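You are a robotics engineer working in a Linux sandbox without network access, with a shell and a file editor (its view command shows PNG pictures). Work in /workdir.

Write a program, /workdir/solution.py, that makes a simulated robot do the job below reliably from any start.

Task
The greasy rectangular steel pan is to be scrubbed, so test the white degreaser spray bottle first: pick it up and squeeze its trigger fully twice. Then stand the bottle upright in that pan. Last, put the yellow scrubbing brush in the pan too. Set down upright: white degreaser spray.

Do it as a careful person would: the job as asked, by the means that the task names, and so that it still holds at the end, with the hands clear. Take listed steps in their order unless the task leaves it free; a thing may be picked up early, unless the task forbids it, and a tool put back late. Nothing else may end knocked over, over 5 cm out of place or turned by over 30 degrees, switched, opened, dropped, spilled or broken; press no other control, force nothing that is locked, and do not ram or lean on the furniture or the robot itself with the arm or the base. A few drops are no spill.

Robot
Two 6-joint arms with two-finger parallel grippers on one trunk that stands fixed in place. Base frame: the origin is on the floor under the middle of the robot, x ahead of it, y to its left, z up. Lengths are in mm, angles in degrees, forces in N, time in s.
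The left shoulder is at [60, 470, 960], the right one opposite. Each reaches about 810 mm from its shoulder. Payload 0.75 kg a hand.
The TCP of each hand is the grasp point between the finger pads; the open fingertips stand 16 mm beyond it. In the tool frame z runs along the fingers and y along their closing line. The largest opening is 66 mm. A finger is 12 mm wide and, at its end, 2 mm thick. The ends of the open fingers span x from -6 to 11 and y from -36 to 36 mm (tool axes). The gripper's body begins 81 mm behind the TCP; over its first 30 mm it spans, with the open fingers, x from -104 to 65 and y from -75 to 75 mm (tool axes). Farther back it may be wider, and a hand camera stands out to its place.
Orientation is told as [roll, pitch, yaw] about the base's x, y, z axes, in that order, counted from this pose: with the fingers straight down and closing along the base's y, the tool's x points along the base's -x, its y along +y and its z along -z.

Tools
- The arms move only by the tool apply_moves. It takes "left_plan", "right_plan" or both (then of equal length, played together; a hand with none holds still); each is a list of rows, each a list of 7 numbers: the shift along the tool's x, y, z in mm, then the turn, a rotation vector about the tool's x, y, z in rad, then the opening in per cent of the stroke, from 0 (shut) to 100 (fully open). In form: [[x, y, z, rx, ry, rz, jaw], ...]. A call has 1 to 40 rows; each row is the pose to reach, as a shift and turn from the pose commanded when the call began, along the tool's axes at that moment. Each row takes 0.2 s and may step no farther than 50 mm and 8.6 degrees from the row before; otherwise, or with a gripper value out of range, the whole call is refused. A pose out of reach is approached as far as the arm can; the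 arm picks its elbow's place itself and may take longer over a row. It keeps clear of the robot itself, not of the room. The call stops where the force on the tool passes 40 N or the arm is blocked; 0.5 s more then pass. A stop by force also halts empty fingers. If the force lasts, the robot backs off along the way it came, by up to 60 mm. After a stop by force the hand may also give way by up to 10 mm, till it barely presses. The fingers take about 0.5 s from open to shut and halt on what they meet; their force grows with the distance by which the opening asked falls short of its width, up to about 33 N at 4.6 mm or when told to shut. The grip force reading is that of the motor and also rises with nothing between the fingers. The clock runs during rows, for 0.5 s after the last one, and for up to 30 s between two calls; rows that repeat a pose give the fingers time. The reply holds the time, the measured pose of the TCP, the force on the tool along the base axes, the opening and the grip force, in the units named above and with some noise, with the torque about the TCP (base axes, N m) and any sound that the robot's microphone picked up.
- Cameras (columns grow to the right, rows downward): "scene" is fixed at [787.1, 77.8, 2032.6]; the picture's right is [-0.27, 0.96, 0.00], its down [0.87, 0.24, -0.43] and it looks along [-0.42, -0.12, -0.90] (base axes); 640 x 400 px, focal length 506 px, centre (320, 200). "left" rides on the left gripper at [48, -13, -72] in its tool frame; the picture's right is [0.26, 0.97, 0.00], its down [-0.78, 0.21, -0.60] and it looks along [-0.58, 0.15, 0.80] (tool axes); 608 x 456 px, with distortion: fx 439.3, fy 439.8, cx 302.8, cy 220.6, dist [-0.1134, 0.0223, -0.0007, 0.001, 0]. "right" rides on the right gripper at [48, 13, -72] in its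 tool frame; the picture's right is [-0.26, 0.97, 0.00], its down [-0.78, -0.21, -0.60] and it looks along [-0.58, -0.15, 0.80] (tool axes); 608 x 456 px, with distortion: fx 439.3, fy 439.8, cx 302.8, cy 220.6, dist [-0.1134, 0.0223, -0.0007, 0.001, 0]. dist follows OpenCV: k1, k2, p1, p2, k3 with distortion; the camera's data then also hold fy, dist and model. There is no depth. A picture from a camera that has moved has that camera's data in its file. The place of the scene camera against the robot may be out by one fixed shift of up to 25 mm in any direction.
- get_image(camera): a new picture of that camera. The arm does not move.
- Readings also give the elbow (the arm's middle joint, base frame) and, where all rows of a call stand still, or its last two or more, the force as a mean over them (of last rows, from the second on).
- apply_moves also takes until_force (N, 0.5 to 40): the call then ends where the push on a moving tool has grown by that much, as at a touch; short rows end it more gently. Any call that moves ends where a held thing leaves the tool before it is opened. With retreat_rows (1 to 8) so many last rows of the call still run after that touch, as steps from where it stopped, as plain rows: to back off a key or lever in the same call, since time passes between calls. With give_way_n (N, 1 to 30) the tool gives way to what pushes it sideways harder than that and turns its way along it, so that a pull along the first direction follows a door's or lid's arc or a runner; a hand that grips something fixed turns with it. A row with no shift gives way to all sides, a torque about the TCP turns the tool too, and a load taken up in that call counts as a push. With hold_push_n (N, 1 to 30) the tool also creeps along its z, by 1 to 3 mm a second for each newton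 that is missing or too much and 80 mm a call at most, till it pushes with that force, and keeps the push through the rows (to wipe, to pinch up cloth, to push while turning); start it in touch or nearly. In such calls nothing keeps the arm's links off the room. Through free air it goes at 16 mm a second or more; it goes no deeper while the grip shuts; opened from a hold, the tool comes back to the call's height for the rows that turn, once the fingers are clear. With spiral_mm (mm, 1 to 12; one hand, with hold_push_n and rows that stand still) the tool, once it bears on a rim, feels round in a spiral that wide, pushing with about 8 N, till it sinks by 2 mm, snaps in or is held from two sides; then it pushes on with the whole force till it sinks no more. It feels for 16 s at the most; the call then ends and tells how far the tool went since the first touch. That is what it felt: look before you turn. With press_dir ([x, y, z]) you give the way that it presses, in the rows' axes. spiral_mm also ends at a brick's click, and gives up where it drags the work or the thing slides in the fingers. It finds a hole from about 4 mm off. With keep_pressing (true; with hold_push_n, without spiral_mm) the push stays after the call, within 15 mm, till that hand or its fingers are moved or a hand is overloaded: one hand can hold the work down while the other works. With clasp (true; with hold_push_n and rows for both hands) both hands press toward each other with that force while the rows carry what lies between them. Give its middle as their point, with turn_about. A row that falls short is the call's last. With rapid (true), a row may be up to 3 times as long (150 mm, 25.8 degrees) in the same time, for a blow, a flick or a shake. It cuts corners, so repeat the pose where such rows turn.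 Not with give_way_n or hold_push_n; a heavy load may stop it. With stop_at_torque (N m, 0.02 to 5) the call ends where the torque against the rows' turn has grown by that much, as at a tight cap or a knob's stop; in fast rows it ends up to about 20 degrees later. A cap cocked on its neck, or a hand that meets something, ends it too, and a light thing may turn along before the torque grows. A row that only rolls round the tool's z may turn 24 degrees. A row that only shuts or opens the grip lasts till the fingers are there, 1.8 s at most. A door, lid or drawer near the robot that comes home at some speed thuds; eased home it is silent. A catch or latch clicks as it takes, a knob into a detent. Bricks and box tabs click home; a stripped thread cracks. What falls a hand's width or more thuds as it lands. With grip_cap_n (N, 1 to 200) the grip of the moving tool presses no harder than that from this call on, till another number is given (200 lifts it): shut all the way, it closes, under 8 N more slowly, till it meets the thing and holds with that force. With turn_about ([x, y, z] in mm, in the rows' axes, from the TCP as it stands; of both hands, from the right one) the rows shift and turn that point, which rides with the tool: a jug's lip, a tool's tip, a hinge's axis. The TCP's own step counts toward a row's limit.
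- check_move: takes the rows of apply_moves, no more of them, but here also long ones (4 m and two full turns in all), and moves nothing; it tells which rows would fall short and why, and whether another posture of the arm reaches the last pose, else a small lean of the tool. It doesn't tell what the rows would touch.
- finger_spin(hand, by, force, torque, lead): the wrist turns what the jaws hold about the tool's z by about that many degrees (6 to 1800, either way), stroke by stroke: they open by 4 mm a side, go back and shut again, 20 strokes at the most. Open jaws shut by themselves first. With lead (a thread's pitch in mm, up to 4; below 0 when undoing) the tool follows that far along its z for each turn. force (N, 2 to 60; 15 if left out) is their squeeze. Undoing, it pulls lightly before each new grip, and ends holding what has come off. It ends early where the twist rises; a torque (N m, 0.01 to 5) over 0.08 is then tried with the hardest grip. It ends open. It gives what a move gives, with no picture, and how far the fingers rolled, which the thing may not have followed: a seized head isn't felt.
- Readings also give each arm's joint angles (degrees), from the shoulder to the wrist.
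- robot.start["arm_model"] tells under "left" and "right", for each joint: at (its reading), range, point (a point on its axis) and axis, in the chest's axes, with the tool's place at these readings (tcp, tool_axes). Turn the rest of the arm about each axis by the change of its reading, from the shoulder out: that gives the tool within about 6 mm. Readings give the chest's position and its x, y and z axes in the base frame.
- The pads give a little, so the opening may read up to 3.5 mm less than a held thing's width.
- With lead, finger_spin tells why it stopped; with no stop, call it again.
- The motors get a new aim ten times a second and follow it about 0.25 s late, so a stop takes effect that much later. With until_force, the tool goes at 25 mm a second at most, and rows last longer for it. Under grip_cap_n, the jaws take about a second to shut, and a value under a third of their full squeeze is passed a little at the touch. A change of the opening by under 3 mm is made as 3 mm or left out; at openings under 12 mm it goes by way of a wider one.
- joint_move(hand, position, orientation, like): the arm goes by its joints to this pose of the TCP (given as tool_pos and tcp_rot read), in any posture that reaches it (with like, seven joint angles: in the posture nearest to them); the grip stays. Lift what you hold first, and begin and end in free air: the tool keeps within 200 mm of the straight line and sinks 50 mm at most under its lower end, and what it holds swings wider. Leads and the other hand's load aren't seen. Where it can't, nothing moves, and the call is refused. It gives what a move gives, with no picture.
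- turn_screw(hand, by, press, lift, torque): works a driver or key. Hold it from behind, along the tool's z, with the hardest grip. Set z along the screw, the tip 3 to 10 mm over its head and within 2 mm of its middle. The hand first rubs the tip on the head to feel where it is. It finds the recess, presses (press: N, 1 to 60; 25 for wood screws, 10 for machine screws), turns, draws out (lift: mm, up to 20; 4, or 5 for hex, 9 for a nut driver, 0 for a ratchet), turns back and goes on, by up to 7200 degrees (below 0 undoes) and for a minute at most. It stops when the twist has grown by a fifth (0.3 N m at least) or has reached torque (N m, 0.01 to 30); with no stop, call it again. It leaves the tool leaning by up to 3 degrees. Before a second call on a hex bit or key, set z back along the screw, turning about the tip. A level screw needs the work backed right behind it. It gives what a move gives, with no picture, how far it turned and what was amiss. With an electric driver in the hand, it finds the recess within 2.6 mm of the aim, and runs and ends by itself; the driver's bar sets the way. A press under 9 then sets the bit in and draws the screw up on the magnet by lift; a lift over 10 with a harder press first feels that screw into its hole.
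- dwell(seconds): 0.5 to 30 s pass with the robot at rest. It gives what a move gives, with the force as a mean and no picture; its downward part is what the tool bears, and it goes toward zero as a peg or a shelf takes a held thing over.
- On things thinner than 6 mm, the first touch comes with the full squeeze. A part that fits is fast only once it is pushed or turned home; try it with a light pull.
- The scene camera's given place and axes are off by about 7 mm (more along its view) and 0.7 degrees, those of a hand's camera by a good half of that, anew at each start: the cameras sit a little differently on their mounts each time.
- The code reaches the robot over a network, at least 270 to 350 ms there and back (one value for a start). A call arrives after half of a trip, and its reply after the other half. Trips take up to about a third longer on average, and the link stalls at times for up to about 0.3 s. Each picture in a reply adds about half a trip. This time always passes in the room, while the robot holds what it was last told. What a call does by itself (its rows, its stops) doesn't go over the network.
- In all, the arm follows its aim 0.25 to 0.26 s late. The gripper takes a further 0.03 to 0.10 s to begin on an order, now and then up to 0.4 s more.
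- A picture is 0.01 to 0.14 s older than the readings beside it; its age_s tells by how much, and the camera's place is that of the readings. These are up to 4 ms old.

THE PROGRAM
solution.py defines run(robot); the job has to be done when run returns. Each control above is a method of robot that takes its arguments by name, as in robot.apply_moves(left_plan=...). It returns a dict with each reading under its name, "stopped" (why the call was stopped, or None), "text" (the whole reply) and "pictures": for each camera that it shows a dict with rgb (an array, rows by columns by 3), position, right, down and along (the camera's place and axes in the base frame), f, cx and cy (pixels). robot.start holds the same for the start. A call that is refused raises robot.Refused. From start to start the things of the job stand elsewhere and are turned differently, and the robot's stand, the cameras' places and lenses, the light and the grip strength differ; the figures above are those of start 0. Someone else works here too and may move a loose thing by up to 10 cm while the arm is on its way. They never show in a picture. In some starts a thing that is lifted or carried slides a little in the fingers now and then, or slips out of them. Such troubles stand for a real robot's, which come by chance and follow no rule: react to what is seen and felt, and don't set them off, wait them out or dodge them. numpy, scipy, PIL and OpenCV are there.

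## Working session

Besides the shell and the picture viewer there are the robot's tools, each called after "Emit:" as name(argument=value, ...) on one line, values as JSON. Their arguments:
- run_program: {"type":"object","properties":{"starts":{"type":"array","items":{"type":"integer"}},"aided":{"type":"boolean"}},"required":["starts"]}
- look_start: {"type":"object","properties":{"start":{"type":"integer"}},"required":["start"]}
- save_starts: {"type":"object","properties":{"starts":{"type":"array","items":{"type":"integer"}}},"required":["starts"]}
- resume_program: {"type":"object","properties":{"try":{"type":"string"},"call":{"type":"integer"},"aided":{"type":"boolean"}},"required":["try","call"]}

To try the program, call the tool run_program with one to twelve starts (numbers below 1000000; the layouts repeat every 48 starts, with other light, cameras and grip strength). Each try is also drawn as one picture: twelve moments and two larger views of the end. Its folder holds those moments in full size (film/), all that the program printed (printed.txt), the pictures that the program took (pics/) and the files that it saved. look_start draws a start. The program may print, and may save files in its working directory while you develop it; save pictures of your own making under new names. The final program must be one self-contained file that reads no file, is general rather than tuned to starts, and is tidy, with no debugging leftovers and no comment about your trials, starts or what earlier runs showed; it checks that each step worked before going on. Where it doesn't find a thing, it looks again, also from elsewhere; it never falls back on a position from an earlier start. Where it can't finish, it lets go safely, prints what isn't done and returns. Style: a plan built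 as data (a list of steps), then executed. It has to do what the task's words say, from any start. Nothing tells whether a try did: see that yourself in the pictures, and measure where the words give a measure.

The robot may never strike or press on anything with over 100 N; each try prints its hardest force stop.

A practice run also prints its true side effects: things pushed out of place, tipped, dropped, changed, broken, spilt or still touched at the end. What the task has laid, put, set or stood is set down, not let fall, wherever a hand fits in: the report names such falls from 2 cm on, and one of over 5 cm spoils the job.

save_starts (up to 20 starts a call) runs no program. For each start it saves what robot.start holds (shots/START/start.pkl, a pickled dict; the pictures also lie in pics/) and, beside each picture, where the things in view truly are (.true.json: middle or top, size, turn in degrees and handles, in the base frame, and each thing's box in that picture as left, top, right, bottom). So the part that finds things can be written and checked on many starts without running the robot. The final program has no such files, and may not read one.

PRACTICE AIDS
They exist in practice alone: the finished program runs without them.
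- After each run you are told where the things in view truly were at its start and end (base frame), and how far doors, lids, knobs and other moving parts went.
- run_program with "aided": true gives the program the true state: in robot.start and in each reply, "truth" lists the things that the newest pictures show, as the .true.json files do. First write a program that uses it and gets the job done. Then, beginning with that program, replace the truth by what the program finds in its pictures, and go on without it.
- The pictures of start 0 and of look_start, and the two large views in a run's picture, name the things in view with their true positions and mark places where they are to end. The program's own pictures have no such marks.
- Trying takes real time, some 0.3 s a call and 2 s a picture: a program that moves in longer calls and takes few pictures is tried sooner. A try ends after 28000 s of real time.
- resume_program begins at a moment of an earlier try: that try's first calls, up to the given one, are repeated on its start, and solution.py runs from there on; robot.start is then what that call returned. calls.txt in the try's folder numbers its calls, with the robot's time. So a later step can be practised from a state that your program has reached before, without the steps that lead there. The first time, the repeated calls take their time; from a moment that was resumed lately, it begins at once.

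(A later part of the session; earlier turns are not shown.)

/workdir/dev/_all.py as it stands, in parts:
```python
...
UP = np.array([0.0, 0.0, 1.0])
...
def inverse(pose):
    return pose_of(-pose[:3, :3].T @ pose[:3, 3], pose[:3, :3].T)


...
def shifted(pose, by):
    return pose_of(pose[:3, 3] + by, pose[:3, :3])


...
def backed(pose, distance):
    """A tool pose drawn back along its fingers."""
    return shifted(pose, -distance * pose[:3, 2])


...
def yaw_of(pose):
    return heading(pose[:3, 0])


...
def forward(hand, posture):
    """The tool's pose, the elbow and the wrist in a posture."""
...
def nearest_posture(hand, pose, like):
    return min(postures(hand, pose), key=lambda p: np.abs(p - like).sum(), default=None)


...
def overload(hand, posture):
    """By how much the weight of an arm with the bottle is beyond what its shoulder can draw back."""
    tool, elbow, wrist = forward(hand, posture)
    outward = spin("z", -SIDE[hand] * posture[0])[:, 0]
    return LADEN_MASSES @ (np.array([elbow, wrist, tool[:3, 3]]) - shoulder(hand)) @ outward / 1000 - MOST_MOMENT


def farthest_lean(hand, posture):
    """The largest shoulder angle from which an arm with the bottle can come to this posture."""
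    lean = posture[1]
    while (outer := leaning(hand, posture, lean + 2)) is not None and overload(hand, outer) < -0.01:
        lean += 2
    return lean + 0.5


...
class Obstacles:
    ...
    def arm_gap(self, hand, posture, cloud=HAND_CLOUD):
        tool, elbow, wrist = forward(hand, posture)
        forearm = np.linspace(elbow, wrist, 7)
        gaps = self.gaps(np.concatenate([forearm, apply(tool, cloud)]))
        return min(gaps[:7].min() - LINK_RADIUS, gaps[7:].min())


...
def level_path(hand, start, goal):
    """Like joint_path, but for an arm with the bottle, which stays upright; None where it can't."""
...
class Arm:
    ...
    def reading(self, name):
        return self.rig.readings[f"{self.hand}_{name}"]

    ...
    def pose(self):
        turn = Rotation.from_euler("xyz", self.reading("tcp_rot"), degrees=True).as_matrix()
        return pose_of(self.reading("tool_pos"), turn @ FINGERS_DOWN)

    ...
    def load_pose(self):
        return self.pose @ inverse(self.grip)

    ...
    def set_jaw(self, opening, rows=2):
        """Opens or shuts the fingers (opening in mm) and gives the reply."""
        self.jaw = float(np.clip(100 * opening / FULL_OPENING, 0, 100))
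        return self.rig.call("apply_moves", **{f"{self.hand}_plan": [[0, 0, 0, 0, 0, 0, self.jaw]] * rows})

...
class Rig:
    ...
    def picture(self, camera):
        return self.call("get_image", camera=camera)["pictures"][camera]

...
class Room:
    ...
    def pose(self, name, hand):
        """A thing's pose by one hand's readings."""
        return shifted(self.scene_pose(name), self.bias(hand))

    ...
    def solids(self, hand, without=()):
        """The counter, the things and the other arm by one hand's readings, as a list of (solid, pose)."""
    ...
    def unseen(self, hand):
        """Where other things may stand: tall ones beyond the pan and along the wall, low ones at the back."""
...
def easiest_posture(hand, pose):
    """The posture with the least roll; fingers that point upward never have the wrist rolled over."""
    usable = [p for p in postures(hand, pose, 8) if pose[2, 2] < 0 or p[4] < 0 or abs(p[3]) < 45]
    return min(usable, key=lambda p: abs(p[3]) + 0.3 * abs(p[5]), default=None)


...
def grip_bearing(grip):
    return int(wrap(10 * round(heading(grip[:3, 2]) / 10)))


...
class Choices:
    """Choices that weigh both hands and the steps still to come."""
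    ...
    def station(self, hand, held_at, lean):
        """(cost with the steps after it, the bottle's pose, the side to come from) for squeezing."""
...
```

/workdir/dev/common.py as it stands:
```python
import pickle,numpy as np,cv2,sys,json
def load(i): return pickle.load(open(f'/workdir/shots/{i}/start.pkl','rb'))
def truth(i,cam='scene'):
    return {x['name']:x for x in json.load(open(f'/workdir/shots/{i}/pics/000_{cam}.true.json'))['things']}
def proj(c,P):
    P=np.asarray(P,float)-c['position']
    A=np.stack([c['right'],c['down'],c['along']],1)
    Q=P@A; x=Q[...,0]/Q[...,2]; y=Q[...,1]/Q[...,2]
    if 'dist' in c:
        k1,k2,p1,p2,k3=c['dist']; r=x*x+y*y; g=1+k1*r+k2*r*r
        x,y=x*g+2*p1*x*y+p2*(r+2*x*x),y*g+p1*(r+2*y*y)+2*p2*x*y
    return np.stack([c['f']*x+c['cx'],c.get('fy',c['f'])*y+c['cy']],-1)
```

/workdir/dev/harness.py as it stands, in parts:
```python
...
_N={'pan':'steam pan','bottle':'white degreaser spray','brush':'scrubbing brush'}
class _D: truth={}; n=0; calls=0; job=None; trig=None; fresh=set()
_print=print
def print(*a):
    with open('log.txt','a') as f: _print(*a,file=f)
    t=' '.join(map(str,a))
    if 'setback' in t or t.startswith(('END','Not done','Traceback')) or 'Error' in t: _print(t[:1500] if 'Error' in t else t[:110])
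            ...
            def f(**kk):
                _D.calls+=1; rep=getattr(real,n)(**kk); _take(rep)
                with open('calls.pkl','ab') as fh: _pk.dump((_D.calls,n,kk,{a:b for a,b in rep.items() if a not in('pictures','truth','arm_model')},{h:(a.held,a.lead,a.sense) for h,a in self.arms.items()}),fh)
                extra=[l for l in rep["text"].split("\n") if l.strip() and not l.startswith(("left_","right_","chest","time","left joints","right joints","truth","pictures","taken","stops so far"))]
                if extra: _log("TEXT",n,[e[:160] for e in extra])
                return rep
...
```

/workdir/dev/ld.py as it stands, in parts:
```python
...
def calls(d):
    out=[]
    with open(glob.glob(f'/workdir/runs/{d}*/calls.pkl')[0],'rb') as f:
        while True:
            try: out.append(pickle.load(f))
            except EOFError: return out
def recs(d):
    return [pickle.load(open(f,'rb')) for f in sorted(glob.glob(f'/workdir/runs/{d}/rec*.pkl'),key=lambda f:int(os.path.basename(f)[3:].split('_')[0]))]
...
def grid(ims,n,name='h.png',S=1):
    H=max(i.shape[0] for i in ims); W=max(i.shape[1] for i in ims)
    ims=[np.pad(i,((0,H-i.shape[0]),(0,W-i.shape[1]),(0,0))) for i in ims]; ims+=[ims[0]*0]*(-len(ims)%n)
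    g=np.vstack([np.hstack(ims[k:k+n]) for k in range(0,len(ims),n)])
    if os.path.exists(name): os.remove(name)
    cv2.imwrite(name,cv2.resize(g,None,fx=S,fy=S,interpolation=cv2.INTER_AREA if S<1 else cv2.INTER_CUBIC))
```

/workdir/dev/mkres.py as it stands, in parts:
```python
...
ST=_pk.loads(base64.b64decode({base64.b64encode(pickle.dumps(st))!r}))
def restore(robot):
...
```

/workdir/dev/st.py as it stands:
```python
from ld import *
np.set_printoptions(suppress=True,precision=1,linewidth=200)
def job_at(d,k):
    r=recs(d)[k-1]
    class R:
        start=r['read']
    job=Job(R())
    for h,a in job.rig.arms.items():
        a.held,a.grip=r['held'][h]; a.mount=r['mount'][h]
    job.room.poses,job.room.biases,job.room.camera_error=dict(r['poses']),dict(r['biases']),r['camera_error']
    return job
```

```bash
cd /workdir/dev; cat > t_r.py <<'E'
from st import *
job=job_at('036_start2052',12); arm=job.rig.arms['right']; C=Choices(job.room); hand='right'
print(arm.posture,arm.lean,overload('right',arm.posture),arm.load_pose[:3,3],job.room.pose('pan',hand)[:3,3])
c,sp,side=C.station('right',grip_bearing(arm.grip),arm.lean); print(c,sp[:3,3],yaw_of(sp))
g=easiest_posture('right',sp@arm.grip); print(g,farthest_lean('right',g))
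F=[Obstacles(job.room.solids(hand)), Obstacles(job.room.unseen(hand))]
print(job.room.unseen(hand))
def show(path):
    for q in path[::3]+path[-1:]: print(q,(forward(hand,q)[0]@inverse(arm.grip))[:3,3],[round(f.arm_gap(hand,q,arm.cloud)) for f in F])
show(level_path(hand,arm.posture,g))
tool=arm.pose
for up,back in ((50, 0), (100, 0), (60, 80), (200, 60), (200, 160)):
    s=nearest_posture(hand, shifted(backed(tool, back), up * UP), arm.posture); print(up,back,s, s is not None and level_path(hand,arm.posture,s) is not None and level_path(hand,arm.posture,s)[-1])
E
python t_r.py
```

```text
[ 25.4  34.9  68.2  24.4 -21.7 -21.1] 35 0.22981384356552237 [ 706.2 -196.9  912.5] [513.9  80.1 855.9]
18.99839411084448 [430.  100.  991.9] -140.0
[ 45.7  36.7  50.2 -82.4 -43.7  89.7] 37.2057381459004
[([((800, -1000, 855.0), (1200, 1000, 1700), 0), ((560, -1000, 855.0), (1200, 1000, 905.0), 0), ((np.float64(708.9161155821516), np.float64(-31.930815899108524), 855.0), (1200, np.float64(318.06918410089145), 1055.0), 0), ((np.float64(778.9161155821516), np.float64(-81.93081589910852), 855.0), (1200, np.float64(318.06918410089145), 1105.0), 0)], array([[  1. ,   0. ,   0. , -18.6],
       [  0. ,   1. ,   0. , -37.9],
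       [  0. ,   0. ,   1. ,   0.9],
       [  0. ,   0. ,   0. ,   1. ]]))]
[ 25.4  34.9  68.2  24.4 -21.7 -21.1] [ 706.2 -196.9  912.5] [56, 6]
[ 26.6  35.   67.1  16.8 -19.7 -13.7] [ 698.  -171.9  917.2] [61, 11]
[ 27.9  35.1  66.    7.8 -18.   -4.8] [ 688.5 -147.5  922. ] [66, 16]
[ 29.1  35.2  64.9  -2.7 -17.    5.6] [ 677.5 -123.7  926.8] [53, 13]
[ 30.4  35.3  63.8 -14.2 -16.5  17. ] [ 665.2 -100.5  931.6] [28, 5]
[ 31.6  35.4  62.7 -25.8 -16.7  28.7] [651.6 -78.1 936.4] [3, -3]
[ 32.8  35.6  61.6 -36.7 -17.5  39.7] [636.8 -56.6 941.3] [-6, 11]
[ 34.1  35.7  60.5 -46.2 -18.9  49.3] [620.9 -36.  946.1] [-9, 27]
[ 35.3  35.8  59.4 -54.2 -20.8  57.5] [603.8 -16.4 951. ] [-5, 44]
[ 36.6  35.9  58.3 -60.7 -23.   64.3] [585.7   2.1 955.9] [0, 50]
[ 37.8  36.   57.2 -66.  -25.5  69.9] [566.7  19.5 960.8] [7, 55]
[ 39.1  36.1  56.1 -70.2 -28.1  74.5] [546.8  35.7 965.7] [26, 60]
[ 40.3  36.2  55.  -73.6 -30.9  78.3] [526.2  50.6 970.6] [44, 65]
[ 41.6  36.3  53.9 -76.4 -33.7  81.6] [504.8  64.3 975.6] [62, 70]
[ 42.8  36.4  52.8 -78.6 -36.7  84.4] [482.9  76.6 980.5] [76, 76]
[ 44.1  36.6  51.7 -80.5 -39.6  86.8] [460.5  87.6 985.4] [59, 89]
[ 45.3  36.7  50.6 -81.9 -42.7  89. ] [437.7  97.1 990.3] [46, 105]
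[ 45.7  36.7  50.2 -82.4 -43.7  89.7] [430.  100.  991.9] [43, 111]
50 0 [ 25.4  33.1  61.6  37.7 -14.5 -35.1] [ 25.4  34.9  58.5  41.  -13.4 -38.5]
100 0 [ 25.4  33.1  52.   77.6  -9.  -75.7] [ 25.4  34.9  48.9  85.8  -8.8 -84. ]
60 80 [ 27.   16.8  87.7  26.7 -23.6 -23.2] [ 27.   34.9  58.4  46.1 -14.5 -43.7]
200 60 [ 26.5  21.3  53.4 -49.9  13.   50.8] [  26.5   34.9   30.4  150.2  -20.3 -150.2]
200 160 [ 29.3  -0.4  85.6  80.5 -12.9 -78.9] [  29.3   34.9   32.9  139.6  -19.8 -140. ]
```

```bash
cd /workdir; ls runs/036_start2052/ runs/036_start2052/film; ls runs | tail -5
```

```text
runs/036_start2052/:
calls.pkl
calls.txt
film
film.png
log.txt
pics
printed.txt
rec01_scene.pkl
rec02_scene.pkl
rec03_right.pkl
rec04_right.pkl
rec05_right.pkl
rec06_right.pkl
rec07_right.pkl
rec08_right.pkl
rec09_right.pkl
rec10_scene.pkl
rec11_scene.pkl
rec12_scene.pkl
rec13_scene.pkl
rec14_scene.pkl
rec15_scene.pkl
rec16_scene.pkl
rec17_scene.pkl
rec18_scene.pkl
rec19_scene.pkl
solution.py

runs/036_start2052/film:
00_0s.png
01_7s.png
02_13s.png
03_19s.png
04_35s.png
05_44s.png
06_49s.png
07_58s.png
08_67s.png
09_77s.png
10_81s.png
11_86s.png
036_start2035
036_start2039
036_start2044
036_start2052
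036_start2059
```

```bash
cd /workdir; for s in 2031 2034; do echo == $s; grep -v TEXT runs/036_start$s/log.txt | grep -v "bottle sc\|brush sc" | cut -c1-200 | head -50; done; grep -h "TEXT" runs/036_*/log.txt | cut -d']' -f2- | cut -c1-150 | sed 's/[0-9.-]\+/N/g' | sort | uniq -c | sort -rn | head -20
```

```text
== 2031
take the hands out of the view
   [0 t0] #0 survey bottle [ 610. -159.  855.] 149 err [-21.6  -4.4] brush [ 354. -356.  855.] 26 err [-26.   -5.3] pan [482. 124. 855.] 99 err [-22.   -1.7]
find the pan, the bottle and the brush
   [3 t7] #1 survey bottle [ 610. -159.  855.] 149 err [-21.5  -4.4] brush [ 353. -357.  855.] 26 err [-26.8  -5.9] pan [482. 124. 855.] 99 err [-22.   -1.8]
pick up the bottle
   [3 t7] pick right bottle bearing -110 dip -8
   [5 t16] #2 survey bottle [ 610. -159.  855.] 149 err [-21.5  -4.4] brush [ 353. -357.  855.] 26 err [-26.8  -5.9] pan [482. 124. 855.] 99 err [-22.   -1.8]
   [20 t39] SLIDE 24.94848693498679 grip [ -1.8  -5.5 240.6] open 30.9 true [ 647.1 -144.   875. ] yaw 142 tilt 1
   [22 t43] picked right bottle open 30.9 grip [ -1.8  -5.5 240.6] bias [23.9 13.  -6.4] true [ 653.1 -141.   900. ] yaw 142 tilt 1
bring the free hand to the trigger
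   [22 t43] route right 3 legs
   [27 t66] carried to [319.   80.2 905.8] yaw -130 err 3.0 open 29.9 q [ 47.  36.  61. -81. -74.  79.]
   [35 t79] touch 12.3 xy [-0.2  0.3] open 29.9 true [321.4  69.6 855. ] yaw -146 tilt 1
pick up the bottle
   [41 t101] pick left bottle bearing 40 dip -8
   [43 t106] #14 survey bottle [295.  70. 855.] -150 err [-25.1  -1.6] brush [ 353. -357.  855.] 26 err [-26.7  -5.9] pan [482. 124. 855.] 99 err [-22.   -1.7]
   [59 t131] picked left bottle open 32.0 grip [  1.9   3.2 213.6] bias [31.7 -1.6 -3.9] true [320.6  71.2 915. ] yaw -150 tilt 0
bring the free hand to the trigger
   [62 t140] carried to [331.9 -52.3 913.4] yaw -130 err 3.8 open 32.0 q [ 50.  18.  96. -55. -50.  50.]
squeeze the trigger fully
   [80 t169] SHUT 49.3 true [320.2 -51.  909. ] yaw -130 tilt 1 trigger 22.0
squeeze the trigger fully again
   [89 t192] SHUT 49.6 true [321.2 -49.  905. ] yaw -130 tilt 3 trigger 22.0
stand the bottle upright in the pan
   [94 t208] #38 survey brush [ 353. -357.  855.] 26 err [-26.9  -6. ] pan [482. 124. 855.] 99 err [-22.1  -1.9]
   [95 t208] route left 2 legs
   [99 t223] carried to [568.2  57.1 991.2] yaw -80 err 1.3 open 32.0 q [ 39.  21.  77.  -4. -15.   6.]
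   [100 t223] #41 survey brush [ 353. -357.  855.] 26 err [-26.7  -6. ] pan [482. 124. 855.] 99 err [-22.1  -1.9]
   [100 t223] over pan sc 0.64 seen 0.73 bias [29.5 -0.9 -3.9] believed [-74.  -46.  140.1] true [563.8  60.4 994. ] yaw -79 tilt 1 inpan [ 74.2  48.8 139. ]
   [115 t248] touch -0.4 xy [-1.5 -0.6] open 32.0 true [567.9  53.4 859. ] yaw -80 tilt 1 inpan [81.7 51.7  4. ]
   [121 t263] #44 survey bottle [547.  51. 859.] -80 err [-18.5  -3.2] brush [ 353. -357.  855.] 26 err [-26.8  -5.9] pan [482. 124. 855.] 99 err [-22.1  -1.8]
pick up the brush
   [121 t263] pick right brush bearing 0 dip 74
   [123 t268] #45 survey bottle [547.  51. 859.] -80 err [-18.5  -3.2] brush [ 354. -356.  855.] 26 err [-26.   -5.1] pan [482. 124. 855.] 99 err [-22.1  -1.8]
   [134 t287] picked right brush open 21.8 grip [-7.3 -1.3 69.6] bias [29.5  5.2 -2.5] true [ 380. -351.  991.] yaw 26 tilt 1
put the brush in the pan
   [136 t297] carried to [ 350.6 -129.   913. ] yaw -30 err 1.3 open 21.8 q [ 57.  17.  83. -15.  80.  90.]
   [145 t311] touch -0.5 xy [1.6 2.7] open 21.4 true [ 344. -124.  855.] yaw -32 tilt 0
pick up the brush
   [150 t324] pick left brush bearing 0 dip 48
   [150 t324] route left 2 legs
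   [153 t329] #52 survey bottle [547.  51. 859.] -80 err [-18.5  -3.2] brush [ 317. -126.  855.] -31 err [-26.6  -2.1] pan [482. 124. 855.] 99 err [-22.1  -1.8]
   [164 t349] picked left brush open 23.1 grip [-5.6  1.2 69.7] bias [31.2  4.7 -3. ] true [ 347. -126.  985.] yaw -32 tilt 7
put the brush in the pan
   [164 t349] route left 3 legs
   [168 t363] carried to [473.5 123.  994.8] yaw -96 err 2.9 open 23.1 q [ 26.  24.  66.  41.  77. -74.]
   [169 t363] #58 survey bottle [544.  52. 859.] -80 err [-21.9  -2.4] pan [482. 124. 855.] 99 err [-22.1  -1.8]
   [169 t363] over pan sc 0.92 seen 0.37 bias [31.2  4.7 -3. ] believed [  0.2  40.1 142.8] true [476. 123. 995.] yaw -95 tilt 2 inpan [ -1.4 -28.1 140. ]
   [182 t386] touch 2.3 xy [ 1.  -1.2] open 23.1 true [476. 122. 859.] yaw -95 tilt 0 inpan [ -0.4 -28.3   4. ]
take the hands clear and look the work over
== 2034
take the hands out of the view
   [0 t0] #0 survey bottle [ 550. -212.  855.] 28 err [-5.8 -5.5] brush [ 333. -282.  855.] -16 err [-1.5 -3.9] pan [433. 126. 855.] 16 err [-1.2 -8.7]
find the pan, the bottle and the brush
   [3 t7] #1 survey bottle [ 558. -220.  855.] 28 err [  2.1 -13.5] brush [ 336. -290.  855.] -16 err [  0.6 -12.3] pan [435. 125. 855.] 16 err [ 0.8 -9.9]
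pick up the bottle
   [3 t7] pick right bottle bearing 20 dip -8
   [5 t18] #2 survey bottle [ 558. -220.  855.] 28 err [  2.1 -13.5] brush [ 336. -291.  855.] -16 err [  1.3 -12.7] pan [435. 125. 855.] 16 err [  0.8 -10. ]
   [21 t41] SLIDE 44.67578369865788 grip [  3.3   1.3 256.9] open 30.9 true [ 551.9 -216.3  855. ] yaw 21 tilt 2
   [23 t44] picked right bottle open 30.8 grip [  3.3   1.3 256.9] bias [-3.1 -2.8 10.1] true [ 552.9 -217.2  899. ] yaw 20 tilt 2
bring the free hand to the trigger
   [26 t57] carried to [ 489.4 -128.6  925.1] yaw 21 err 1.6 open 30.8 q [ 38.   3. 109.  -4. -33.   9.]
   [34 t70] touch 5.6 xy [ 0.6 -2.1] open 30.8 true [ 484.8 -122.9  855. ] yaw 17 tilt 1
pick up the bottle
   [39 t83] pick right bottle bearing 40 dip -8
   [41 t88] #14 survey bottle [ 489. -138.  855.] 17 err [  2.1 -12.6] brush [ 336. -291.  855.] -16 err [  1.3 -12.7] pan [435. 125. 855.] 16 err [ 0.8 -9.9]
   [57 t113] picked right bottle open 31.9 grip [  4.5   3.1 218.2] bias [ 0.  -2.1 10.1] true [ 489.8 -125.8  915. ] yaw 16 tilt 1
bring the free hand to the trigger
   [60 t123] carried to [ 330.5 -150.4  924.9] yaw 50 err 0.7 open 31.9 q [ 26.  -4. 126. -65. -74.  55.]
squeeze the trigger fully
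   [79 t161] SHUT 50.1 true [ 327.7 -145.6  914. ] yaw 59 tilt 2 trigger 22.0
squeeze the trigger fully again
   [91 t201] SHUT 51.0 true [ 326.8 -142.6  917. ] yaw 60 tilt 1 trigger 22.0
stand the bottle upright in the pan
   [97 t223] #39 survey brush [ 336. -291.  855.] -16 err [  1.3 -12.7] pan [435. 125. 855.] 16 err [  0.8 -10. ]
   [98 t223] route right 2 legs
   [102 t240] carried to [ 521.3   88.3 1005.8] yaw 11 err 2.6 open 30.9 q [51. 39. 45.  5. -6. -1.]
   [103 t240] #42 survey brush [ 336. -291.  855.] -16 err [  1.3 -12.7] pan [435. 125. 855.] 16 err [  0.8 -10. ]
   [103 t240] over pan sc 0.92 seen 0.48 bias [ 1.7  3.7 10.1] believed [ 70.4 -62.1 140.6] true [517.8  95.  996. ] yaw 18 tilt 1 inpan [-69.5  61.6 141. ]
   [105 t244] #43 survey brush [ 336. -291.  855.] -16 err [  1.3 -12.7] pan [435. 125. 855.] 16 err [  0.8 -10. ]
   [105 t244] over pan sc 0.90 seen 0.50 bias [ 3.8  4.  10.1] believed [ 78.9 -47.7 139.2] true [521.9 110.9 993. ] yaw 19 tilt 1 inpan [-77.8  47.4 138. ]
   [119 t273] touch 0.5 xy [ 1.2 -1.6] open 30.9 true [524.9 109.9 859. ] yaw 19 tilt 1 inpan [-80.4  49.2   4. ]
   [125 t286] #46 survey bottle [528. 101. 859.] 11 err [  1.5 -10.2] brush [ 336. -290.  855.] -16 err [  0.6 -12.4] pan [435. 125. 855.] 16 err [ 0.8 -9.8]
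pick up the brush
   [125 t286] pick right brush bearing 0 dip 60
   [127 t291] #47 survey bottle [528. 101. 859.] 12 err [ 1.3 -9.8] brush [ 336. -290.  855.] -16 err [  0.5 -11.9] pan [435. 125. 855.] 16 err [ 0.8 -9.8]
   [139 t312] picked right brush open 24.1 grip [-4.7 -2.  67.7] bias [-10.1  13.8  -4.2] true [ 338. -286.  966.] yaw -19 tilt 13
put the brush in the pan
   [141 t323] carried to [ 383.1  148.8 1026.7] yaw 78 err 3.3 open 24.1 q [ 58.  34.  50.  19.  47. -26.]
   [142 t323] #53 survey bottle [528. 101. 859.] 13 err [ 1.3 -9.9] pan [435. 125. 855.] 16 err [ 0.8 -9.8]
   [142 t323] over pan sc 0.74 seen 0.48 bias [ 4.4  2.4 -4.2] believed [-48.1  35.9 175.9] true [376. 140. 972.] yaw 83 tilt 31 inpan [ 54.4 -20.8 117. ]
   [145 t327] #54 survey bottle [528. 101. 859.] 14 err [  1.4 -10.1] pan [435. 125. 855.] 16 err [ 0.8 -9.8]
   [145 t327] over pan sc 0.81 seen 0.41 bias [ 4.4  2.4 -4.2] believed [-34.3  17.8 178.7] true [394. 127. 974.] yaw 83 tilt 31 inpan [ 40.7  -3.3 119. ]
   [158 t351] touch 16.8 xy [0.3 0. ] open 23.9 true [388. 109. 859.] yaw 79 tilt 1 inpan [51.4 12.3  4. ]
take the hands clear and look the work over
   [162 t362] route right 2 legs
   [165 t366] #56 survey bottle [528. 101. 859.] 16 err [  1.5 -10.2] brush [383. 112. 859.] 76 err [-4.6  2.8] pan [435. 125. 855.] 16 err [ 0.9 -9.7]
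The job is done.
END calls 165 pics 56 t 366.0 cpu 39
     34  TEXT apply_moves ['heard: click']
      1  TEXT apply_moves ['stopped in row N (right hand): the force on the tool passed its limit at N N (the readings are from after the stop); the command
      1  TEXT apply_moves ["right hand out of reach, approached as far as the arm can: row N (row N: the arm can't take that pose from this posture; short by 
```

```bash
cd /workdir/dev; cat > t_c.py <<'E'
from ld import *
np.set_printoptions(suppress=True,precision=0,linewidth=200)
import collections
D=collections.defaultdict(list)
for i in range(48):
    T=truth(i); pan=np.array(T['steam pan']['centre'])
    for n,t in T.items():
        D[n].append((*t['centre'],*(np.array(t['centre'])-pan)[:2],*t['size']))
for n,v in D.items():
    v=np.array(v); print(n,len(v),'min',v.min(0),'max',v.max(0))
v=np.array(D[[n for n in D if 'pot' in n][0]]); print(v[:,:5].round().tolist())
E
python t_c.py
```

```text
Traceback (most recent call last):
  File "/workdir/dev/t_c.py", line 8, in <module>
    D[n].append((*t['centre'],*(np.array(t['centre'])-pan)[:2],*t['size']))
                                                                ~^^^^^^^^
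KeyError: 'size'
```

```bash
cd /workdir/dev; python - <<'E'
from ld import *
T=truth(4)
for n,t in T.items(): print(t)
E
cat > t_c.py <<'E'
from ld import *
np.set_printoptions(suppress=True,precision=0,linewidth=200)
import collections
D=collections.defaultdict(list)
for i in range(48):
    T=truth(i); pan=np.array(T['steam pan']['centre'])
    for n,t in T.items():
        if 'centre' in t: D[n].append((*t['centre'],*(np.array(t['centre'])-pan)[:2]))
for n,v in D.items():
    v=np.array(v); print(n,len(v),'min',v.min(0),'max',v.max(0))
v=np.array(D[[n for n in D if 'pot' in n][0]]); print(v[:,:5].round().astype(int).tolist())
E
python t_c.py
```

```text
{'name': 'white degreaser spray', 'centre': [550.0, -284.0, 1010.0], 'size': [97.0, 84.0, 310.0], 'yaw': -37.0, 'tilt': 0, 'foot_top_z': [855.0, 1165.0], 'box': [432, 224, 508, 296]}
{'name': 'degreaser trigger', 'centre': [523.0, -264.0, 1120.0], 'handles': [[517.0, -260.0, 1107.0]], 'moves': 'turns', 'axis': [-0.6, -0.8, 0.0], 'pivot': [530.0, -270.0, 1147.0], 'now': -0.0, 'shut_open': [0.0, 22.0], 'box': [448, 236, 467, 245]}
{'name': 'gastro pan', 'top': [372.0, 129.0, 859.0], 'size': [270.0, 210.0], 'yaw': 175.0}
{'name': 'scrubbing brush', 'centre': [315.0, -194.0, 897.0], 'size': [163.0, 63.0, 84.0], 'yaw': -93.0, 'tilt': 0, 'foot_top_z': [855.0, 939.0], 'handles': [[316.0, -184.0, 930.0]], 'box': [309, 259, 360, 330]}
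{'name': 'steam pan', 'centre': [372.0, 129.0, 905.0], 'size': [325.0, 265.0, 100.0], 'yaw': 175.0, 'tilt': 0, 'foot_top_z': [855.0, 955.0], 'box': [195, 84, 368, 232]}
{'name': 'baked-on ramekin', 'centre': [501.0, -650.0, 878.0], 'size': [90.0, 88.0, 46.0], 'yaw': -90.0, 'tilt': 0, 'foot_top_z': [855.0, 901.0]}
{'name': 'sponge', 'centre': [700.0, 505.0, 871.0], 'corners': [[730.0, 460.0, 858.0], [730.0, 550.0, 858.0], [670.0, 550.0, 858.0], [670.0, 460.0, 884.0]], 'top_z': 887.0, 'box': [301, 0, 338, 23]}
white degreaser spray 48 min [ 414. -370. 1010.   18. -471.] max [ 681.   52. 1010.  220. -210.]
degreaser trigger 46 min [ 415. -379. 1120.  -15. -480.] max [ 684.   72. 1120.  246. -217.]
scrubbing brush 48 min [ 282. -452.  897. -177. -553.] max [ 488.    0.  897.   55. -228.]
steam pan 48 min [371. -29. 905.   0.   0.] max [536. 353. 905.   0.   0.]
sponge 25 min [700. 455. 871. 184. 345.] max [750. 555. 871. 328. 484.]
baked-on ramekin 14 min [ 483. -700.  878.   96. -810.] max [ 592. -350.  878.  209. -697.]
carrot end 4 min [ 592. -175.  863.  203. -223.] max [ 646. -125.  863.  266. -167.]
stock pot lid 1 min [ 713.   40. 1069.  340.  -29.] max [ 713.   40. 1069.  340.  -29.]
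[[713, 40, 1069, 340, -29]]
```

View /workdir/runs/036_start2052/film.png

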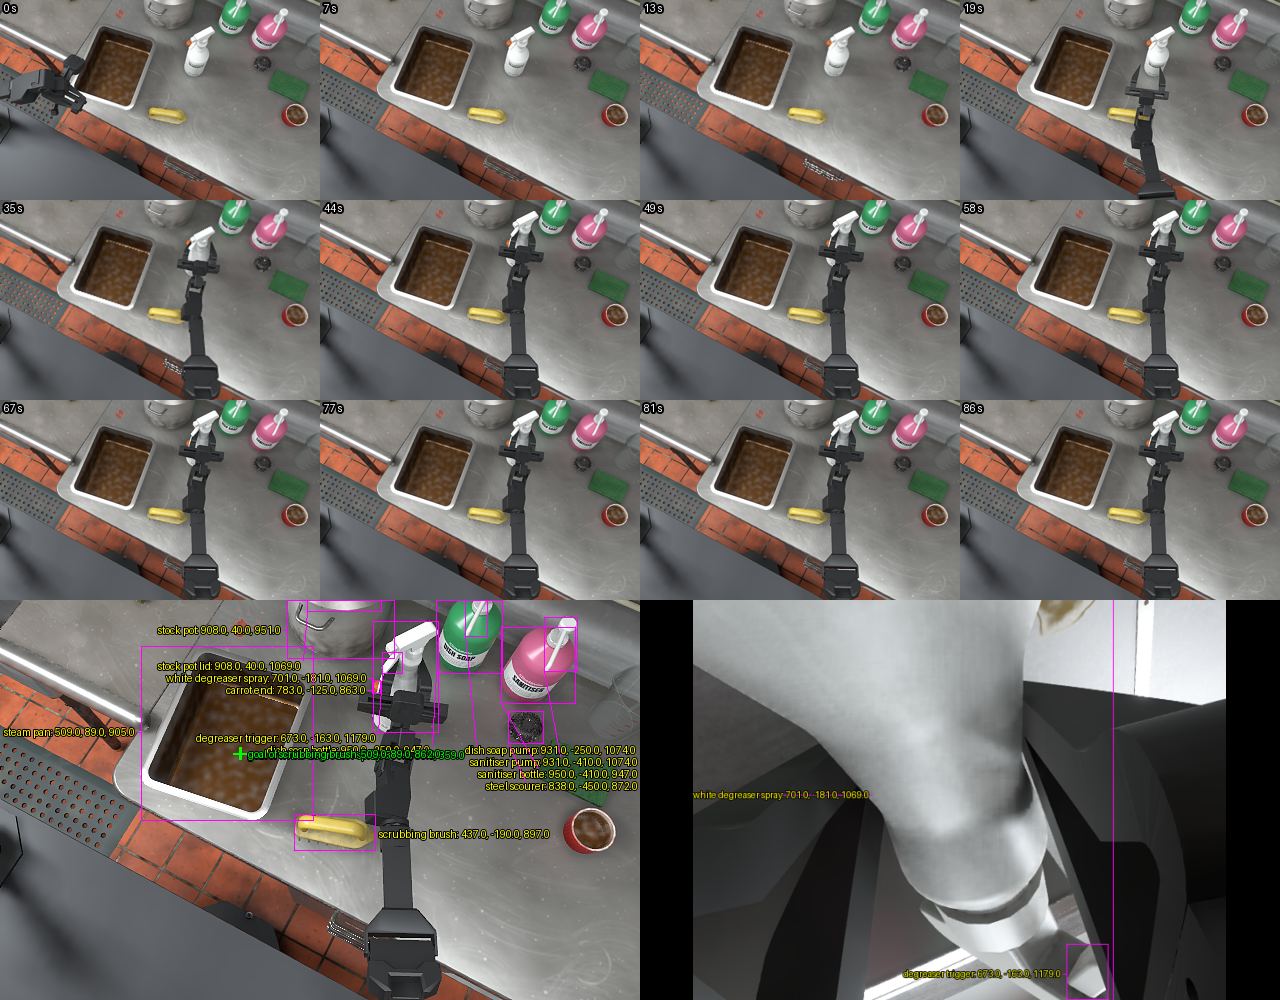

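```bash
cd /workdir/dev; grep -v TEXT ../runs/036_start2029/log.txt | cut -c1-210 | sed -n '1,200p' | grep -n "survey\|setback\|route\|pick\|touch" | sed -n '6,60p'; python - <<'E'
from st import *
cs=calls('036_start2029')
for c in cs:
    if 104<=c[0]<=127:
        print(c[0],c[1],c[2].get('like') and np.round(c[2]['like']), c[3].get('right_joint angles'), c[3].get('right_tool_pos'), c[3].get('time_s'), c[3].get('stopped'))
E
```

```text
8:   [6 t19] #2 survey bottle [ 499. -305.  855.] -142 err [-34.  -3.] brush [ 319. -274.  855.] 132 err [-37.2  -1.1] pan [409. 103. 855.] 175 err [-35.3   0.1]
14:   [23 t45] picked right bottle open 32.0 grip [ -3.5   3.2 216.2] bias [ 37.9 -19.3  -7.6] true [ 534.2 -303.1  914. ] yaw -143 tilt 1
17:   [31 t70] touch 23.6 xy [-1.1 -1.4] open 31.3 true [ 328.2 -130.7  853. ] yaw -54 tilt 6
18:pick up the bottle
19:   [37 t90] pick left bottle bearing -10 dip -8
20:   [39 t94] #13 survey bottle [ 301. -157.  855.] 114 err [-35.9  -1.9] brush [ 319. -274.  855.] 132 err [-37.2  -1.1] pan [409. 103. 855.] 175 err [-35.3   0.1]
21:  setback: the bottle has been moved
22:   [41 t100] #14 survey bottle [ 301. -157.  855.] 114 err [-35.9  -1.9] brush [ 319. -274.  855.] 132 err [-37.2  -1.1] pan [409. 103. 855.] 175 err [-35.3   0.1]
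23:pick up the bottle
24:   [41 t100] pick right bottle bearing -100 dip -8
25:   [41 t100] route right 2 legs
26:   [50 t119] #15 survey bottle [ 301. -157.  855.] 114 err [-36.   -1.5] brush [ 319. -274.  855.] 132 err [-37.2  -1.1] pan [409. 103. 855.] 175 err [-35.3   0.1]
29:  setback: the right hand's camera doesn't see the bottle
30:   [52 t119] route right 2 legs
31:   [55 t131] #18 survey bottle [ 301. -157.  855.] 114 err [-36.   -1.6] brush [ 319. -274.  855.] 132 err [-37.2  -1.1] pan [409. 103. 855.] 175 err [-35.3   0. ]
32:pick up the bottle
33:   [55 t131] pick right bottle bearing -100 dip -8
34:   [55 t131] route right 2 legs
35:   [64 t150] #19 survey bottle [ 301. -157.  855.] 114 err [-35.9  -1.6] brush [ 319. -274.  855.] 132 err [-37.2  -1.1] pan [409. 103. 855.] 175 err [-35.3   0. ]
38:  setback: the right hand's camera doesn't see the bottle
39:   [66 t150] route right 2 legs
40:   [69 t162] #22 survey bottle [ 301. -157.  855.] 114 err [-35.9  -1.6] brush [ 319. -274.  855.] 132 err [-37.2  -1.1] pan [409. 103. 855.] 175 err [-35.3   0. ]
41:pick up the bottle
42:   [69 t162] pick right bottle bearing -100 dip -8
43:   [69 t162] route right 2 legs
44:   [78 t180] #23 survey bottle [ 301. -157.  855.] 114 err [-36.   -1.5] brush [ 319. -274.  855.] 132 err [-37.2  -1.1] pan [409. 103. 855.] 175 err [-35.3   0.1]
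47:  setback: the right hand's camera doesn't see the bottle
48:   [80 t180] route right 2 legs
49:   [83 t192] #26 survey bottle [ 301. -157.  855.] 114 err [-36.   -1.5] brush [ 319. -274.  855.] 132 err [-37.2  -1.1] pan [409. 103. 855.] 175 err [-35.3   0. ]
50:pick up the bottle
51:   [83 t192] pick right bottle bearing -100 dip -8
52:   [83 t192] route right 2 legs
53:   [92 t212] #27 survey bottle [ 301. -157.  855.] 114 err [-35.7  -2.4] brush [ 319. -274.  855.] 132 err [-37.2  -1.1] pan [409. 103. 855.] 175 err [-35.3   0. ]
56:  setback: the right hand's camera doesn't see the bottle
57:   [94 t212] route right 2 legs
58:   [97 t224] #30 survey bottle [ 301. -156.  855.] 114 err [-35.8  -2.1] brush [ 319. -274.  855.] 132 err [-37.2  -1.1] pan [409. 103. 855.] 175 err [-35.3   0.1]
59:pick up the bottle
60:   [97 t224] pick right bottle bearing -100 dip -8
61:   [97 t224] route right 2 legs
62:   [106 t242] #31 survey bottle [ 301. -156.  855.] 114 err [-35.7  -2.2] brush [ 319. -274.  855.] 132 err [-37.2  -1.1] pan [409. 103. 855.] 175 err [-35.3   0. ]
65:  setback: the right hand's camera doesn't see the bottle
66:   [108 t242] route right 2 legs
67:   [111 t254] #34 survey bottle [ 301. -157.  855.] 114 err [-35.7  -2.3] brush [ 319. -274.  855.] 132 err [-37.2  -1.1] pan [409. 103. 855.] 175 err [-35.3   0. ]
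68:pick up the bottle
69:   [111 t254] pick right bottle bearing -100 dip -8
70:   [111 t254] route right 2 legs
71:   [120 t272] #35 survey bottle [ 301. -156.  855.] 114 err [-35.8  -2.2] brush [ 319. -274.  855.] 132 err [-37.2  -1.1] pan [409. 103. 855.] 175 err [-35.3   0. ]
74:  setback: the right hand's camera doesn't see the bottle
75:   [122 t272] route right 2 legs
76:   [125 t284] #38 survey bottle MISSING brush [ 282. -521.  855.] 93 err [-37.9  -1.5] pan [409. 103. 855.] 175 err [-35.3   0.1]
78:   [126 t284] #39 survey bottle MISSING brush [ 282. -520.  855.] 92 err [-37.9  -1.5] pan [409. 103. 855.] 175 err [-35.3   0.1]
124:   [141 t321] #46 survey bottle MISSING brush [ 282. -520.  855.] 92 err [-37.9  -1.5] pan [409. 103. 855.] 175 err [-35.3   0.1]
125:  setback: not seen: bottle
126:   [142 t321] #47 survey bottle MISSING brush [ 282. -521.  855.] 92 err [-37.9  -1.6] pan [409. 103. 855.] 175 err [-35.3   0.1]
128:   [143 t321] #48 survey bottle MISSING brush [ 282. -521.  855.] 93 err [-37.8  -1.5] pan [409. 103. 855.] 175 err [-35.3   0.1]
104 joint_move [121. -13.   0. 141. -86. 108. 127.] [120.7, -13.4, 0.0, 140.5, -85.9, 108.3, 126.5] [135.9, -227.7, 1111.6] 236.3 None
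105 joint_move [101.  -7.   0. 147.  82. -94. -40.] [100.3, -6.4, 0.0, 146.3, 82.4, -94.0, -40.3] [213.3, -208.6, 1062.8] 241.8 None
106 get_image None None None None None
107 get_image None None None None None
108 get_image None None None None None
109 joint_move [121. -13.   0. 141. -86. 108. 127.] [120.5, -14.3, 0.0, 139.7, -85.9, 108.5, 126.6] [137.6, -228.8, 1117.3] 249.4 None
110 joint_move [-40. -42.   0. 100.   0.  95.   0.] [-39.6, -41.9, 0.0, 100.0, -0.3, 94.8, 0.2] [205.6, -591.4, 1203.8] 253.6 None
111 get_image None None None None None
113 joint_move [ 41. -28.   0. 120. -43. 102.  64.] [40.3, -27.7, 0.0, 120.2, -42.8, 101.6, 63.0] [272.9, -463.8, 1098.5] 261.2 None
115 joint_move [ 81. -20.   0. 130. -64. 105.  95.] [80.3, -20.6, 0.0, 130.4, -64.2, 104.8, 94.4] [257.3, -345.6, 1098.4] 263.4 None
117 joint_move [101. -17.   0. 135. -75. 107. 111.] [100.5, -16.8, 0.0, 135.4, -74.9, 106.7, 110.4] [212.6, -279.8, 1104.7] 265.1 None
118 joint_move [121. -13.   0. 140. -86. 108. 127.] [120.6, -13.2, 0.0, 140.3, -85.8, 108.3, 126.5] [136.2, -227.0, 1111.6] 266.6 None
119 joint_move [101.  -6.   0. 146.  82. -94. -40.] [100.2, -6.1, 0.0, 146.4, 82.3, -94.2, -40.1] [213.2, -208.6, 1062.2] 272.0 None
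120 get_image None None None None None
121 get_image None None None None None
122 get_image None None None None None
123 joint_move [121. -13.   0. 141. -86. 108. 127.] [120.4, -14.1, 0.0, 139.8, -86.0, 108.5, 126.8] [137.4, -228.8, 1116.7] 279.7 None
124 joint_move [-40. -42.   0. 100.   0.  95.   0.] [-39.9, -41.7, 0.0, 99.8, 0.0, 95.0, 0.2] [205.7, -591.6, 1204.2] 283.9 None
125 get_image None None None None None
126 get_image None None None None None
127 joint_move [ 45. -25.   0.  64.   0. 120.   0.] [-39.8, -41.8, 0.0, 99.6, 0.0, 95.0, 0.2] [205.7, -591.3, 1205.9] 289.8 None
```

```bash
cd /workdir/dev; grep -v TEXT ../runs/036_start2028/log.txt | cut -c1-200 | sed -n '4,42p'; sed -n '38,50p' ../runs/036_start2028/calls.txt | cut -c1-150; grep -h "SHUT\|pick .* bottle" ../runs/036_*/log.txt | cut -c1-120 | awk '/pick/{p=$0} /SHUT/{print p, "|", $4, $NF}' | cut -d']' -f2 | uniq | head -40
```

```text
   [3 t7] #1 survey bottle [ 561. -224.  855.] 156 err [ 11.6 -31.7] brush [ 452. -471.  855.] 158 err [  8.1 -37.9] pan [450.  78. 855.] 26 err [ 14.6 -27.7]
pick up the bottle
   [3 t7] pick right bottle bearing -110 dip -8
   [5 t17] #2 survey bottle [ 561. -224.  855.] 156 err [ 11.6 -31.7] brush [ 452. -471.  855.] 158 err [  8.1 -37.9] pan [450.  78. 855.] 26 err [ 14.7 -27.7]
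   [6 t17] #3 r bottle sc 0.59 seen 0.51 col 1.00 d [7.3 8.4 3. ] dyaw -3 tilt 3.6 tcp [ 41.6 135.7 209.7]
   [8 t21] #4 r bottle sc 0.64 seen 0.40 col 1.00 d [1.1 2.5 0.2] dyaw -0 tilt 4.6 tcp [ 42.3 127.2 212.5]
   [10 t25] #5 r bottle sc 0.61 seen 0.36 col 1.00 d [-3.2  1.9 -1.8] dyaw 1 tilt 4.5 tcp [ 24.3  70.9 222.6]
   [12 t28] #6 r bottle sc 0.65 seen 0.45 col 1.00 d [-1.   0.2 -1.6] dyaw -1 tilt 4.1 tcp [ 12.9  38.7 217.7]
   [14 t32] #7 r bottle sc 0.67 seen 0.60 col 1.00 d [-1.   1.6  1.2] dyaw 1 tilt 4.2 tcp [ -3.5  -2.7 215.4]
   [21 t42] picked right bottle open 30.6 grip [ -3.2  -4.5 214.1] bias [ 3.2 14.6  0.8] true [ 549.  -198.5  909. ] yaw 157 tilt 2
bring the free hand to the trigger
   [21 t42] route right 2 legs
   [25 t62] carried to [379.2  51.  991.5] yaw -179 err 1.3 open 30.6 q [ 53.  14.  88. -41. -25.  44.]
   [28 t66] #13 l bottle sc 0.88 seen 0.47 col 1.00 d [-21.9  -2.9   0.2] dyaw 2 tilt 4.1 tcp [  76.  -104.2  273.4]
   [30 t70] #14 l bottle sc 0.80 seen 0.44 col 1.00 d [-3.3 -1.8 -0.2] dyaw -1 tilt 3.8 tcp [100.5 -96.6 273.3]
   [32 t73] #15 l bottle sc 0.87 seen 0.44 col 1.00 d [ 2.1  0.2 -2. ] dyaw 0 tilt 3.7 tcp [ 72.7 -61.3 279.8]
   [34 t76] #16 l bottle sc 0.88 seen 0.48 col 1.00 d [ 0.8  0.7 -0.5] dyaw 0 tilt 3.9 tcp [ 51.4 -37.1 272.8]
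   [36 t80] #17 l bottle sc 0.74 seen 0.57 col 1.00 d [ 0.1  0.2 -1.7] dyaw -0 tilt 3.9 tcp [ 30.8 -16.8 264.5]
squeeze the trigger fully
   [38 t80] #19 l bottle sc 0.74 seen 0.57 col 1.00 d [ 0.   0.1 -0.7] dyaw 1 tilt 3.9 tcp [ 30.8 -16.8 265.1]
   [40 t84] #20 l bottle sc 0.63 seen 0.49 col 1.00 d [ 0.1  0.7 -0.9] dyaw 0 tilt 3.5 tcp [ 13.    0.9 255.8]
   [44 t101] SHUT 56.8 true [362.5  55.7 978. ] yaw 177 tilt 2 inpan [ 87.2  13.5 123. ] trigger 12.6
   [49 t119] #23 l bottle sc 0.75 seen 0.55 col 0.75 d [1.1 2.9 0.2] dyaw -5 tilt 3.4 tcp [ 34.8 -12.3 263.5]
   [51 t123] #24 l bottle sc 0.62 seen 0.49 col 1.00 d [ 1.2  1.7 -1.3] dyaw 0 tilt 3.0 tcp [ 16.5   2.5 258.1]
   [55 t139] SHUT 57.1 true [362.5  56.4 976. ] yaw 175 tilt 1 inpan [ 86.9  12.8 121. ] trigger 13.4
  setback: the trigger does not go all the way
   [61 t162] #26 survey brush [ 452. -471.  855.] 158 err [  8.1 -38.1] pan [450.  78. 855.] 26 err [ 14.7 -27.7]
bring the free hand to the trigger
   [64 t173] carried to [430.8  48.8 990. ] yaw 180 err 2.4 open 30.3 q [ 49.  21.  77. -53. -26.  57.]
   [67 t177] #29 l bottle sc 0.82 seen 0.36 col 1.00 d [ 1.9  6.5 -1.6] dyaw -6 tilt 2.7 tcp [112.9 -80.4 278.7]
   [69 t181] #30 l bottle sc 0.82 seen 0.44 col 1.00 d [ 3.   2.3 -2.3] dyaw 1 tilt 2.8 tcp [103.8 -94.2 275.4]
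   [71 t184] #31 l bottle sc 0.83 seen 0.53 col 1.00 d [ 0.1  0.1 -2.3] dyaw 0 tilt 2.7 tcp [ 70.8 -62.5 280.5]
   [73 t187] #32 l bottle sc 0.81 seen 0.55 col 1.00 d [-0.4 -0.4 -1.3] dyaw -0 tilt 2.8 tcp [ 48.4 -37.7 272.6]
   [75 t191] #33 l bottle sc 0.70 seen 0.58 col 1.00 d [-0.1  0.1 -1.4] dyaw 0 tilt 2.8 tcp [ 31.8 -16.8 264. ]
squeeze the trigger fully
   [77 t191] #35 l bottle sc 0.70 seen 0.58 col 1.00 d [ 0.   0.2 -0.8] dyaw -6 tilt 2.7 tcp [ 31.8 -16.6 264.7]
   [79 t195] #36 l bottle sc 0.63 seen 0.48 col 0.80 d [-0.5  0.4 -0.6] dyaw 0 tilt 2.6 tcp [ 13.    1.5 256.2]
   [83 t208] SHUT 57.1 true [414.5  61.4 973. ] yaw 175 tilt 1 inpan [ 38.   31.1 118. ] trigger 13.4
   [88 t223] #39 l bottle sc 0.72 seen 0.57 col 1.00 d [-0.6 -0.4  0.5] dyaw -6 tilt 2.7 tcp [ 32.  -14.5 264.1]
38 81.3 s get_image
39 83.8 s apply_moves
40 84.1 s get_image
41 93.4 s apply_moves
42 98.4 s apply_moves
43 100.6 s apply_moves
44 100.9 s get_image
45 103.2 s apply_moves
46 112.2 s apply_moves
47 118.8 s apply_moves
48 119.1 s get_image
49 119.8 s get_image
50 122.7 s apply_moves
 pick right bottle bearing 50 dip -8 | 50.4 22.0
 pick right bottle bearing 50 dip -8 | 49.7 22.0
 pick right bottle bearing -130 dip -8 | 50.5 22.0
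 pick right bottle bearing -130 dip -8 | 49.6 22.0
 pick right bottle bearing -80 dip -8 | 50.7 22.0
 pick right bottle bearing -110 dip -8 | 56.8 12.6
 pick right bottle bearing -110 dip -8 | 57.1 13.4
 pick right bottle bearing -110 dip -8 | 57.1 13.5
 pick right bottle bearing -110 dip -8 | 56.4 13.4
 pick right bottle bearing -110 dip -8 | 57.1 13.6
 pick right bottle bearing -110 dip -8 | 56.8 13.8
 pick right bottle bearing -110 dip -8 | 56.8 13.7
 pick right bottle bearing -110 dip -8 | 55.8 13.8
 pick right bottle bearing -110 dip -8 | 57.5 13.9
 pick right bottle bearing -110 dip -8 | 56.4 13.8
 pick right bottle bearing -110 dip -8 | 56.1 14.7
 pick right bottle bearing -110 dip -8 | 56.8 11.4
 pick right bottle bearing -110 dip -8 | 57.5 11.6
 pick right bottle bearing -110 dip -8 | 59.2 6.9
 pick right bottle bearing -110 dip -8 | 58.8 6.9
 pick left bottle bearing 40 dip -8 | 49.3 22.0
 pick left bottle bearing 40 dip -8 | 49.6 22.0
 pick right bottle bearing 40 dip -8 | 50.1 22.0
 pick right bottle bearing 40 dip -8 | 51.0 22.0
 pick right bottle bearing 80 dip -8 | 48.7 22.0
 pick right bottle bearing 80 dip -8 | 50.6 22.0
 pick right bottle bearing -80 dip -8 | 50.5 22.0
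 pick right bottle bearing -60 dip -8 | 50.6 22.0
 pick right bottle bearing -20 dip -8 | 49.6 22.0
```

```bash
cd /workdir/dev; cat > x2.py <<'E'
def run(robot):
    job=restore(robot); arm=job.rig.arms['left']; sk=job.skills; side=-1; hold=job.rig.arms['right']
    pose=ST['fits'][-1][2] if ST['fits'] else None
    def st(tag):
        job.rig.picture('left'); job.rig.picture('right'); t=_D.truth[_N['bottle']]; L=inverse(pose)@arm.pose
        _print(tag,arm.opening,'F',arm.reading('grasp_force'),'trig',_D.truth['degreaser trigger']['now'],'tcp',L[:3,3],'tilt',t['tilt'],t['yaw'],'#',_D.n,'hold',hold.opening,hold.reading('grasp_force'))
    st('shut')
    arm.set_jaw(66,3); st('open')
E
python mkres.py 036_start2028 43 x2.py
```

```text
(no output)
```

Emit:
resume_program(try="036_start2028", call=43, aided=true)

```text
start 2028: the program ran to its end; ended at 105 s after 5 calls; force stops 0; side effects: degreaser trigger was pressed out of turn; degreaser is still touched; degreaser trigger is still touched; picture: runs/037_start2028/film.png
truly, at the start (base frame, mm): white degreaser spray middle [543.0, -190.0, 1010.0], turned -24.0 degrees; degreaser trigger middle [512.0, -177.0, 1120.0], turned to -0.0 degrees (shut 0.0, open 22.0); gastro pan top [435.0, 106.0, 859.0], turned -154.0 degrees; scrubbing brush middle [444.0, -433.0, 897.0], turned 159.0 degrees; steam pan middle [435.0, 106.0, 905.0], turned -154.0 degrees; sponge middle [700.0, 455.0, 871.0]
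truly, at the end (base frame, mm): white degreaser spray middle [359.0, 55.0, 1135.0], turned -3.0 degrees; degreaser trigger middle [323.0, 55.0, 1243.0], turned to 1.2 degrees (shut 0.0, open 22.0); gastro pan top [435.0, 106.0, 859.0], turned -154.0 degrees; scrubbing brush middle [444.0, -433.0, 897.0], turned 159.0 degrees; steam pan middle [435.0, 106.0, 905.0], turned -154.0 degrees
truly, parts that move: degreaser trigger turns from 0 (shut) to 22 (open) degrees: -0 at the start, -0 to 12.6 on the way, 1.2 at the end; utensil drawer slides from 0 (shut) to 400 (open) mm: 0 at the start, 0 to 0 on the way, 0 at the end; dish soap pump slides from 0 (shut) to 20 (open) mm: -0 at the start, -0 to -0 on the way, -0 at the end
shut 56.8 F 33.1 trig 12.6 tcp [  9.5  -3.1 252.4] tilt 2 -3.0 # 2 hold 30.3 33.0
open 66.0 F 0.1 trig 1.2 tcp [ 11.3  -1.9 252.8] tilt 2 -3.0 # 4 hold 30.3 32.8
```

```bash
cd /workdir/dev; python - <<'E'
from ld import *
R=recs('037_start2028')
grid([np.clip(picture(r)['rgb'][:,:,::-1].astype(float)**0.7*255**0.3,0,255).astype(np.uint8) for r in R],2)
E
grep -l "out of turn" -r ../runs/*/ 2>/dev/null | head
```

```text
(no output)
```

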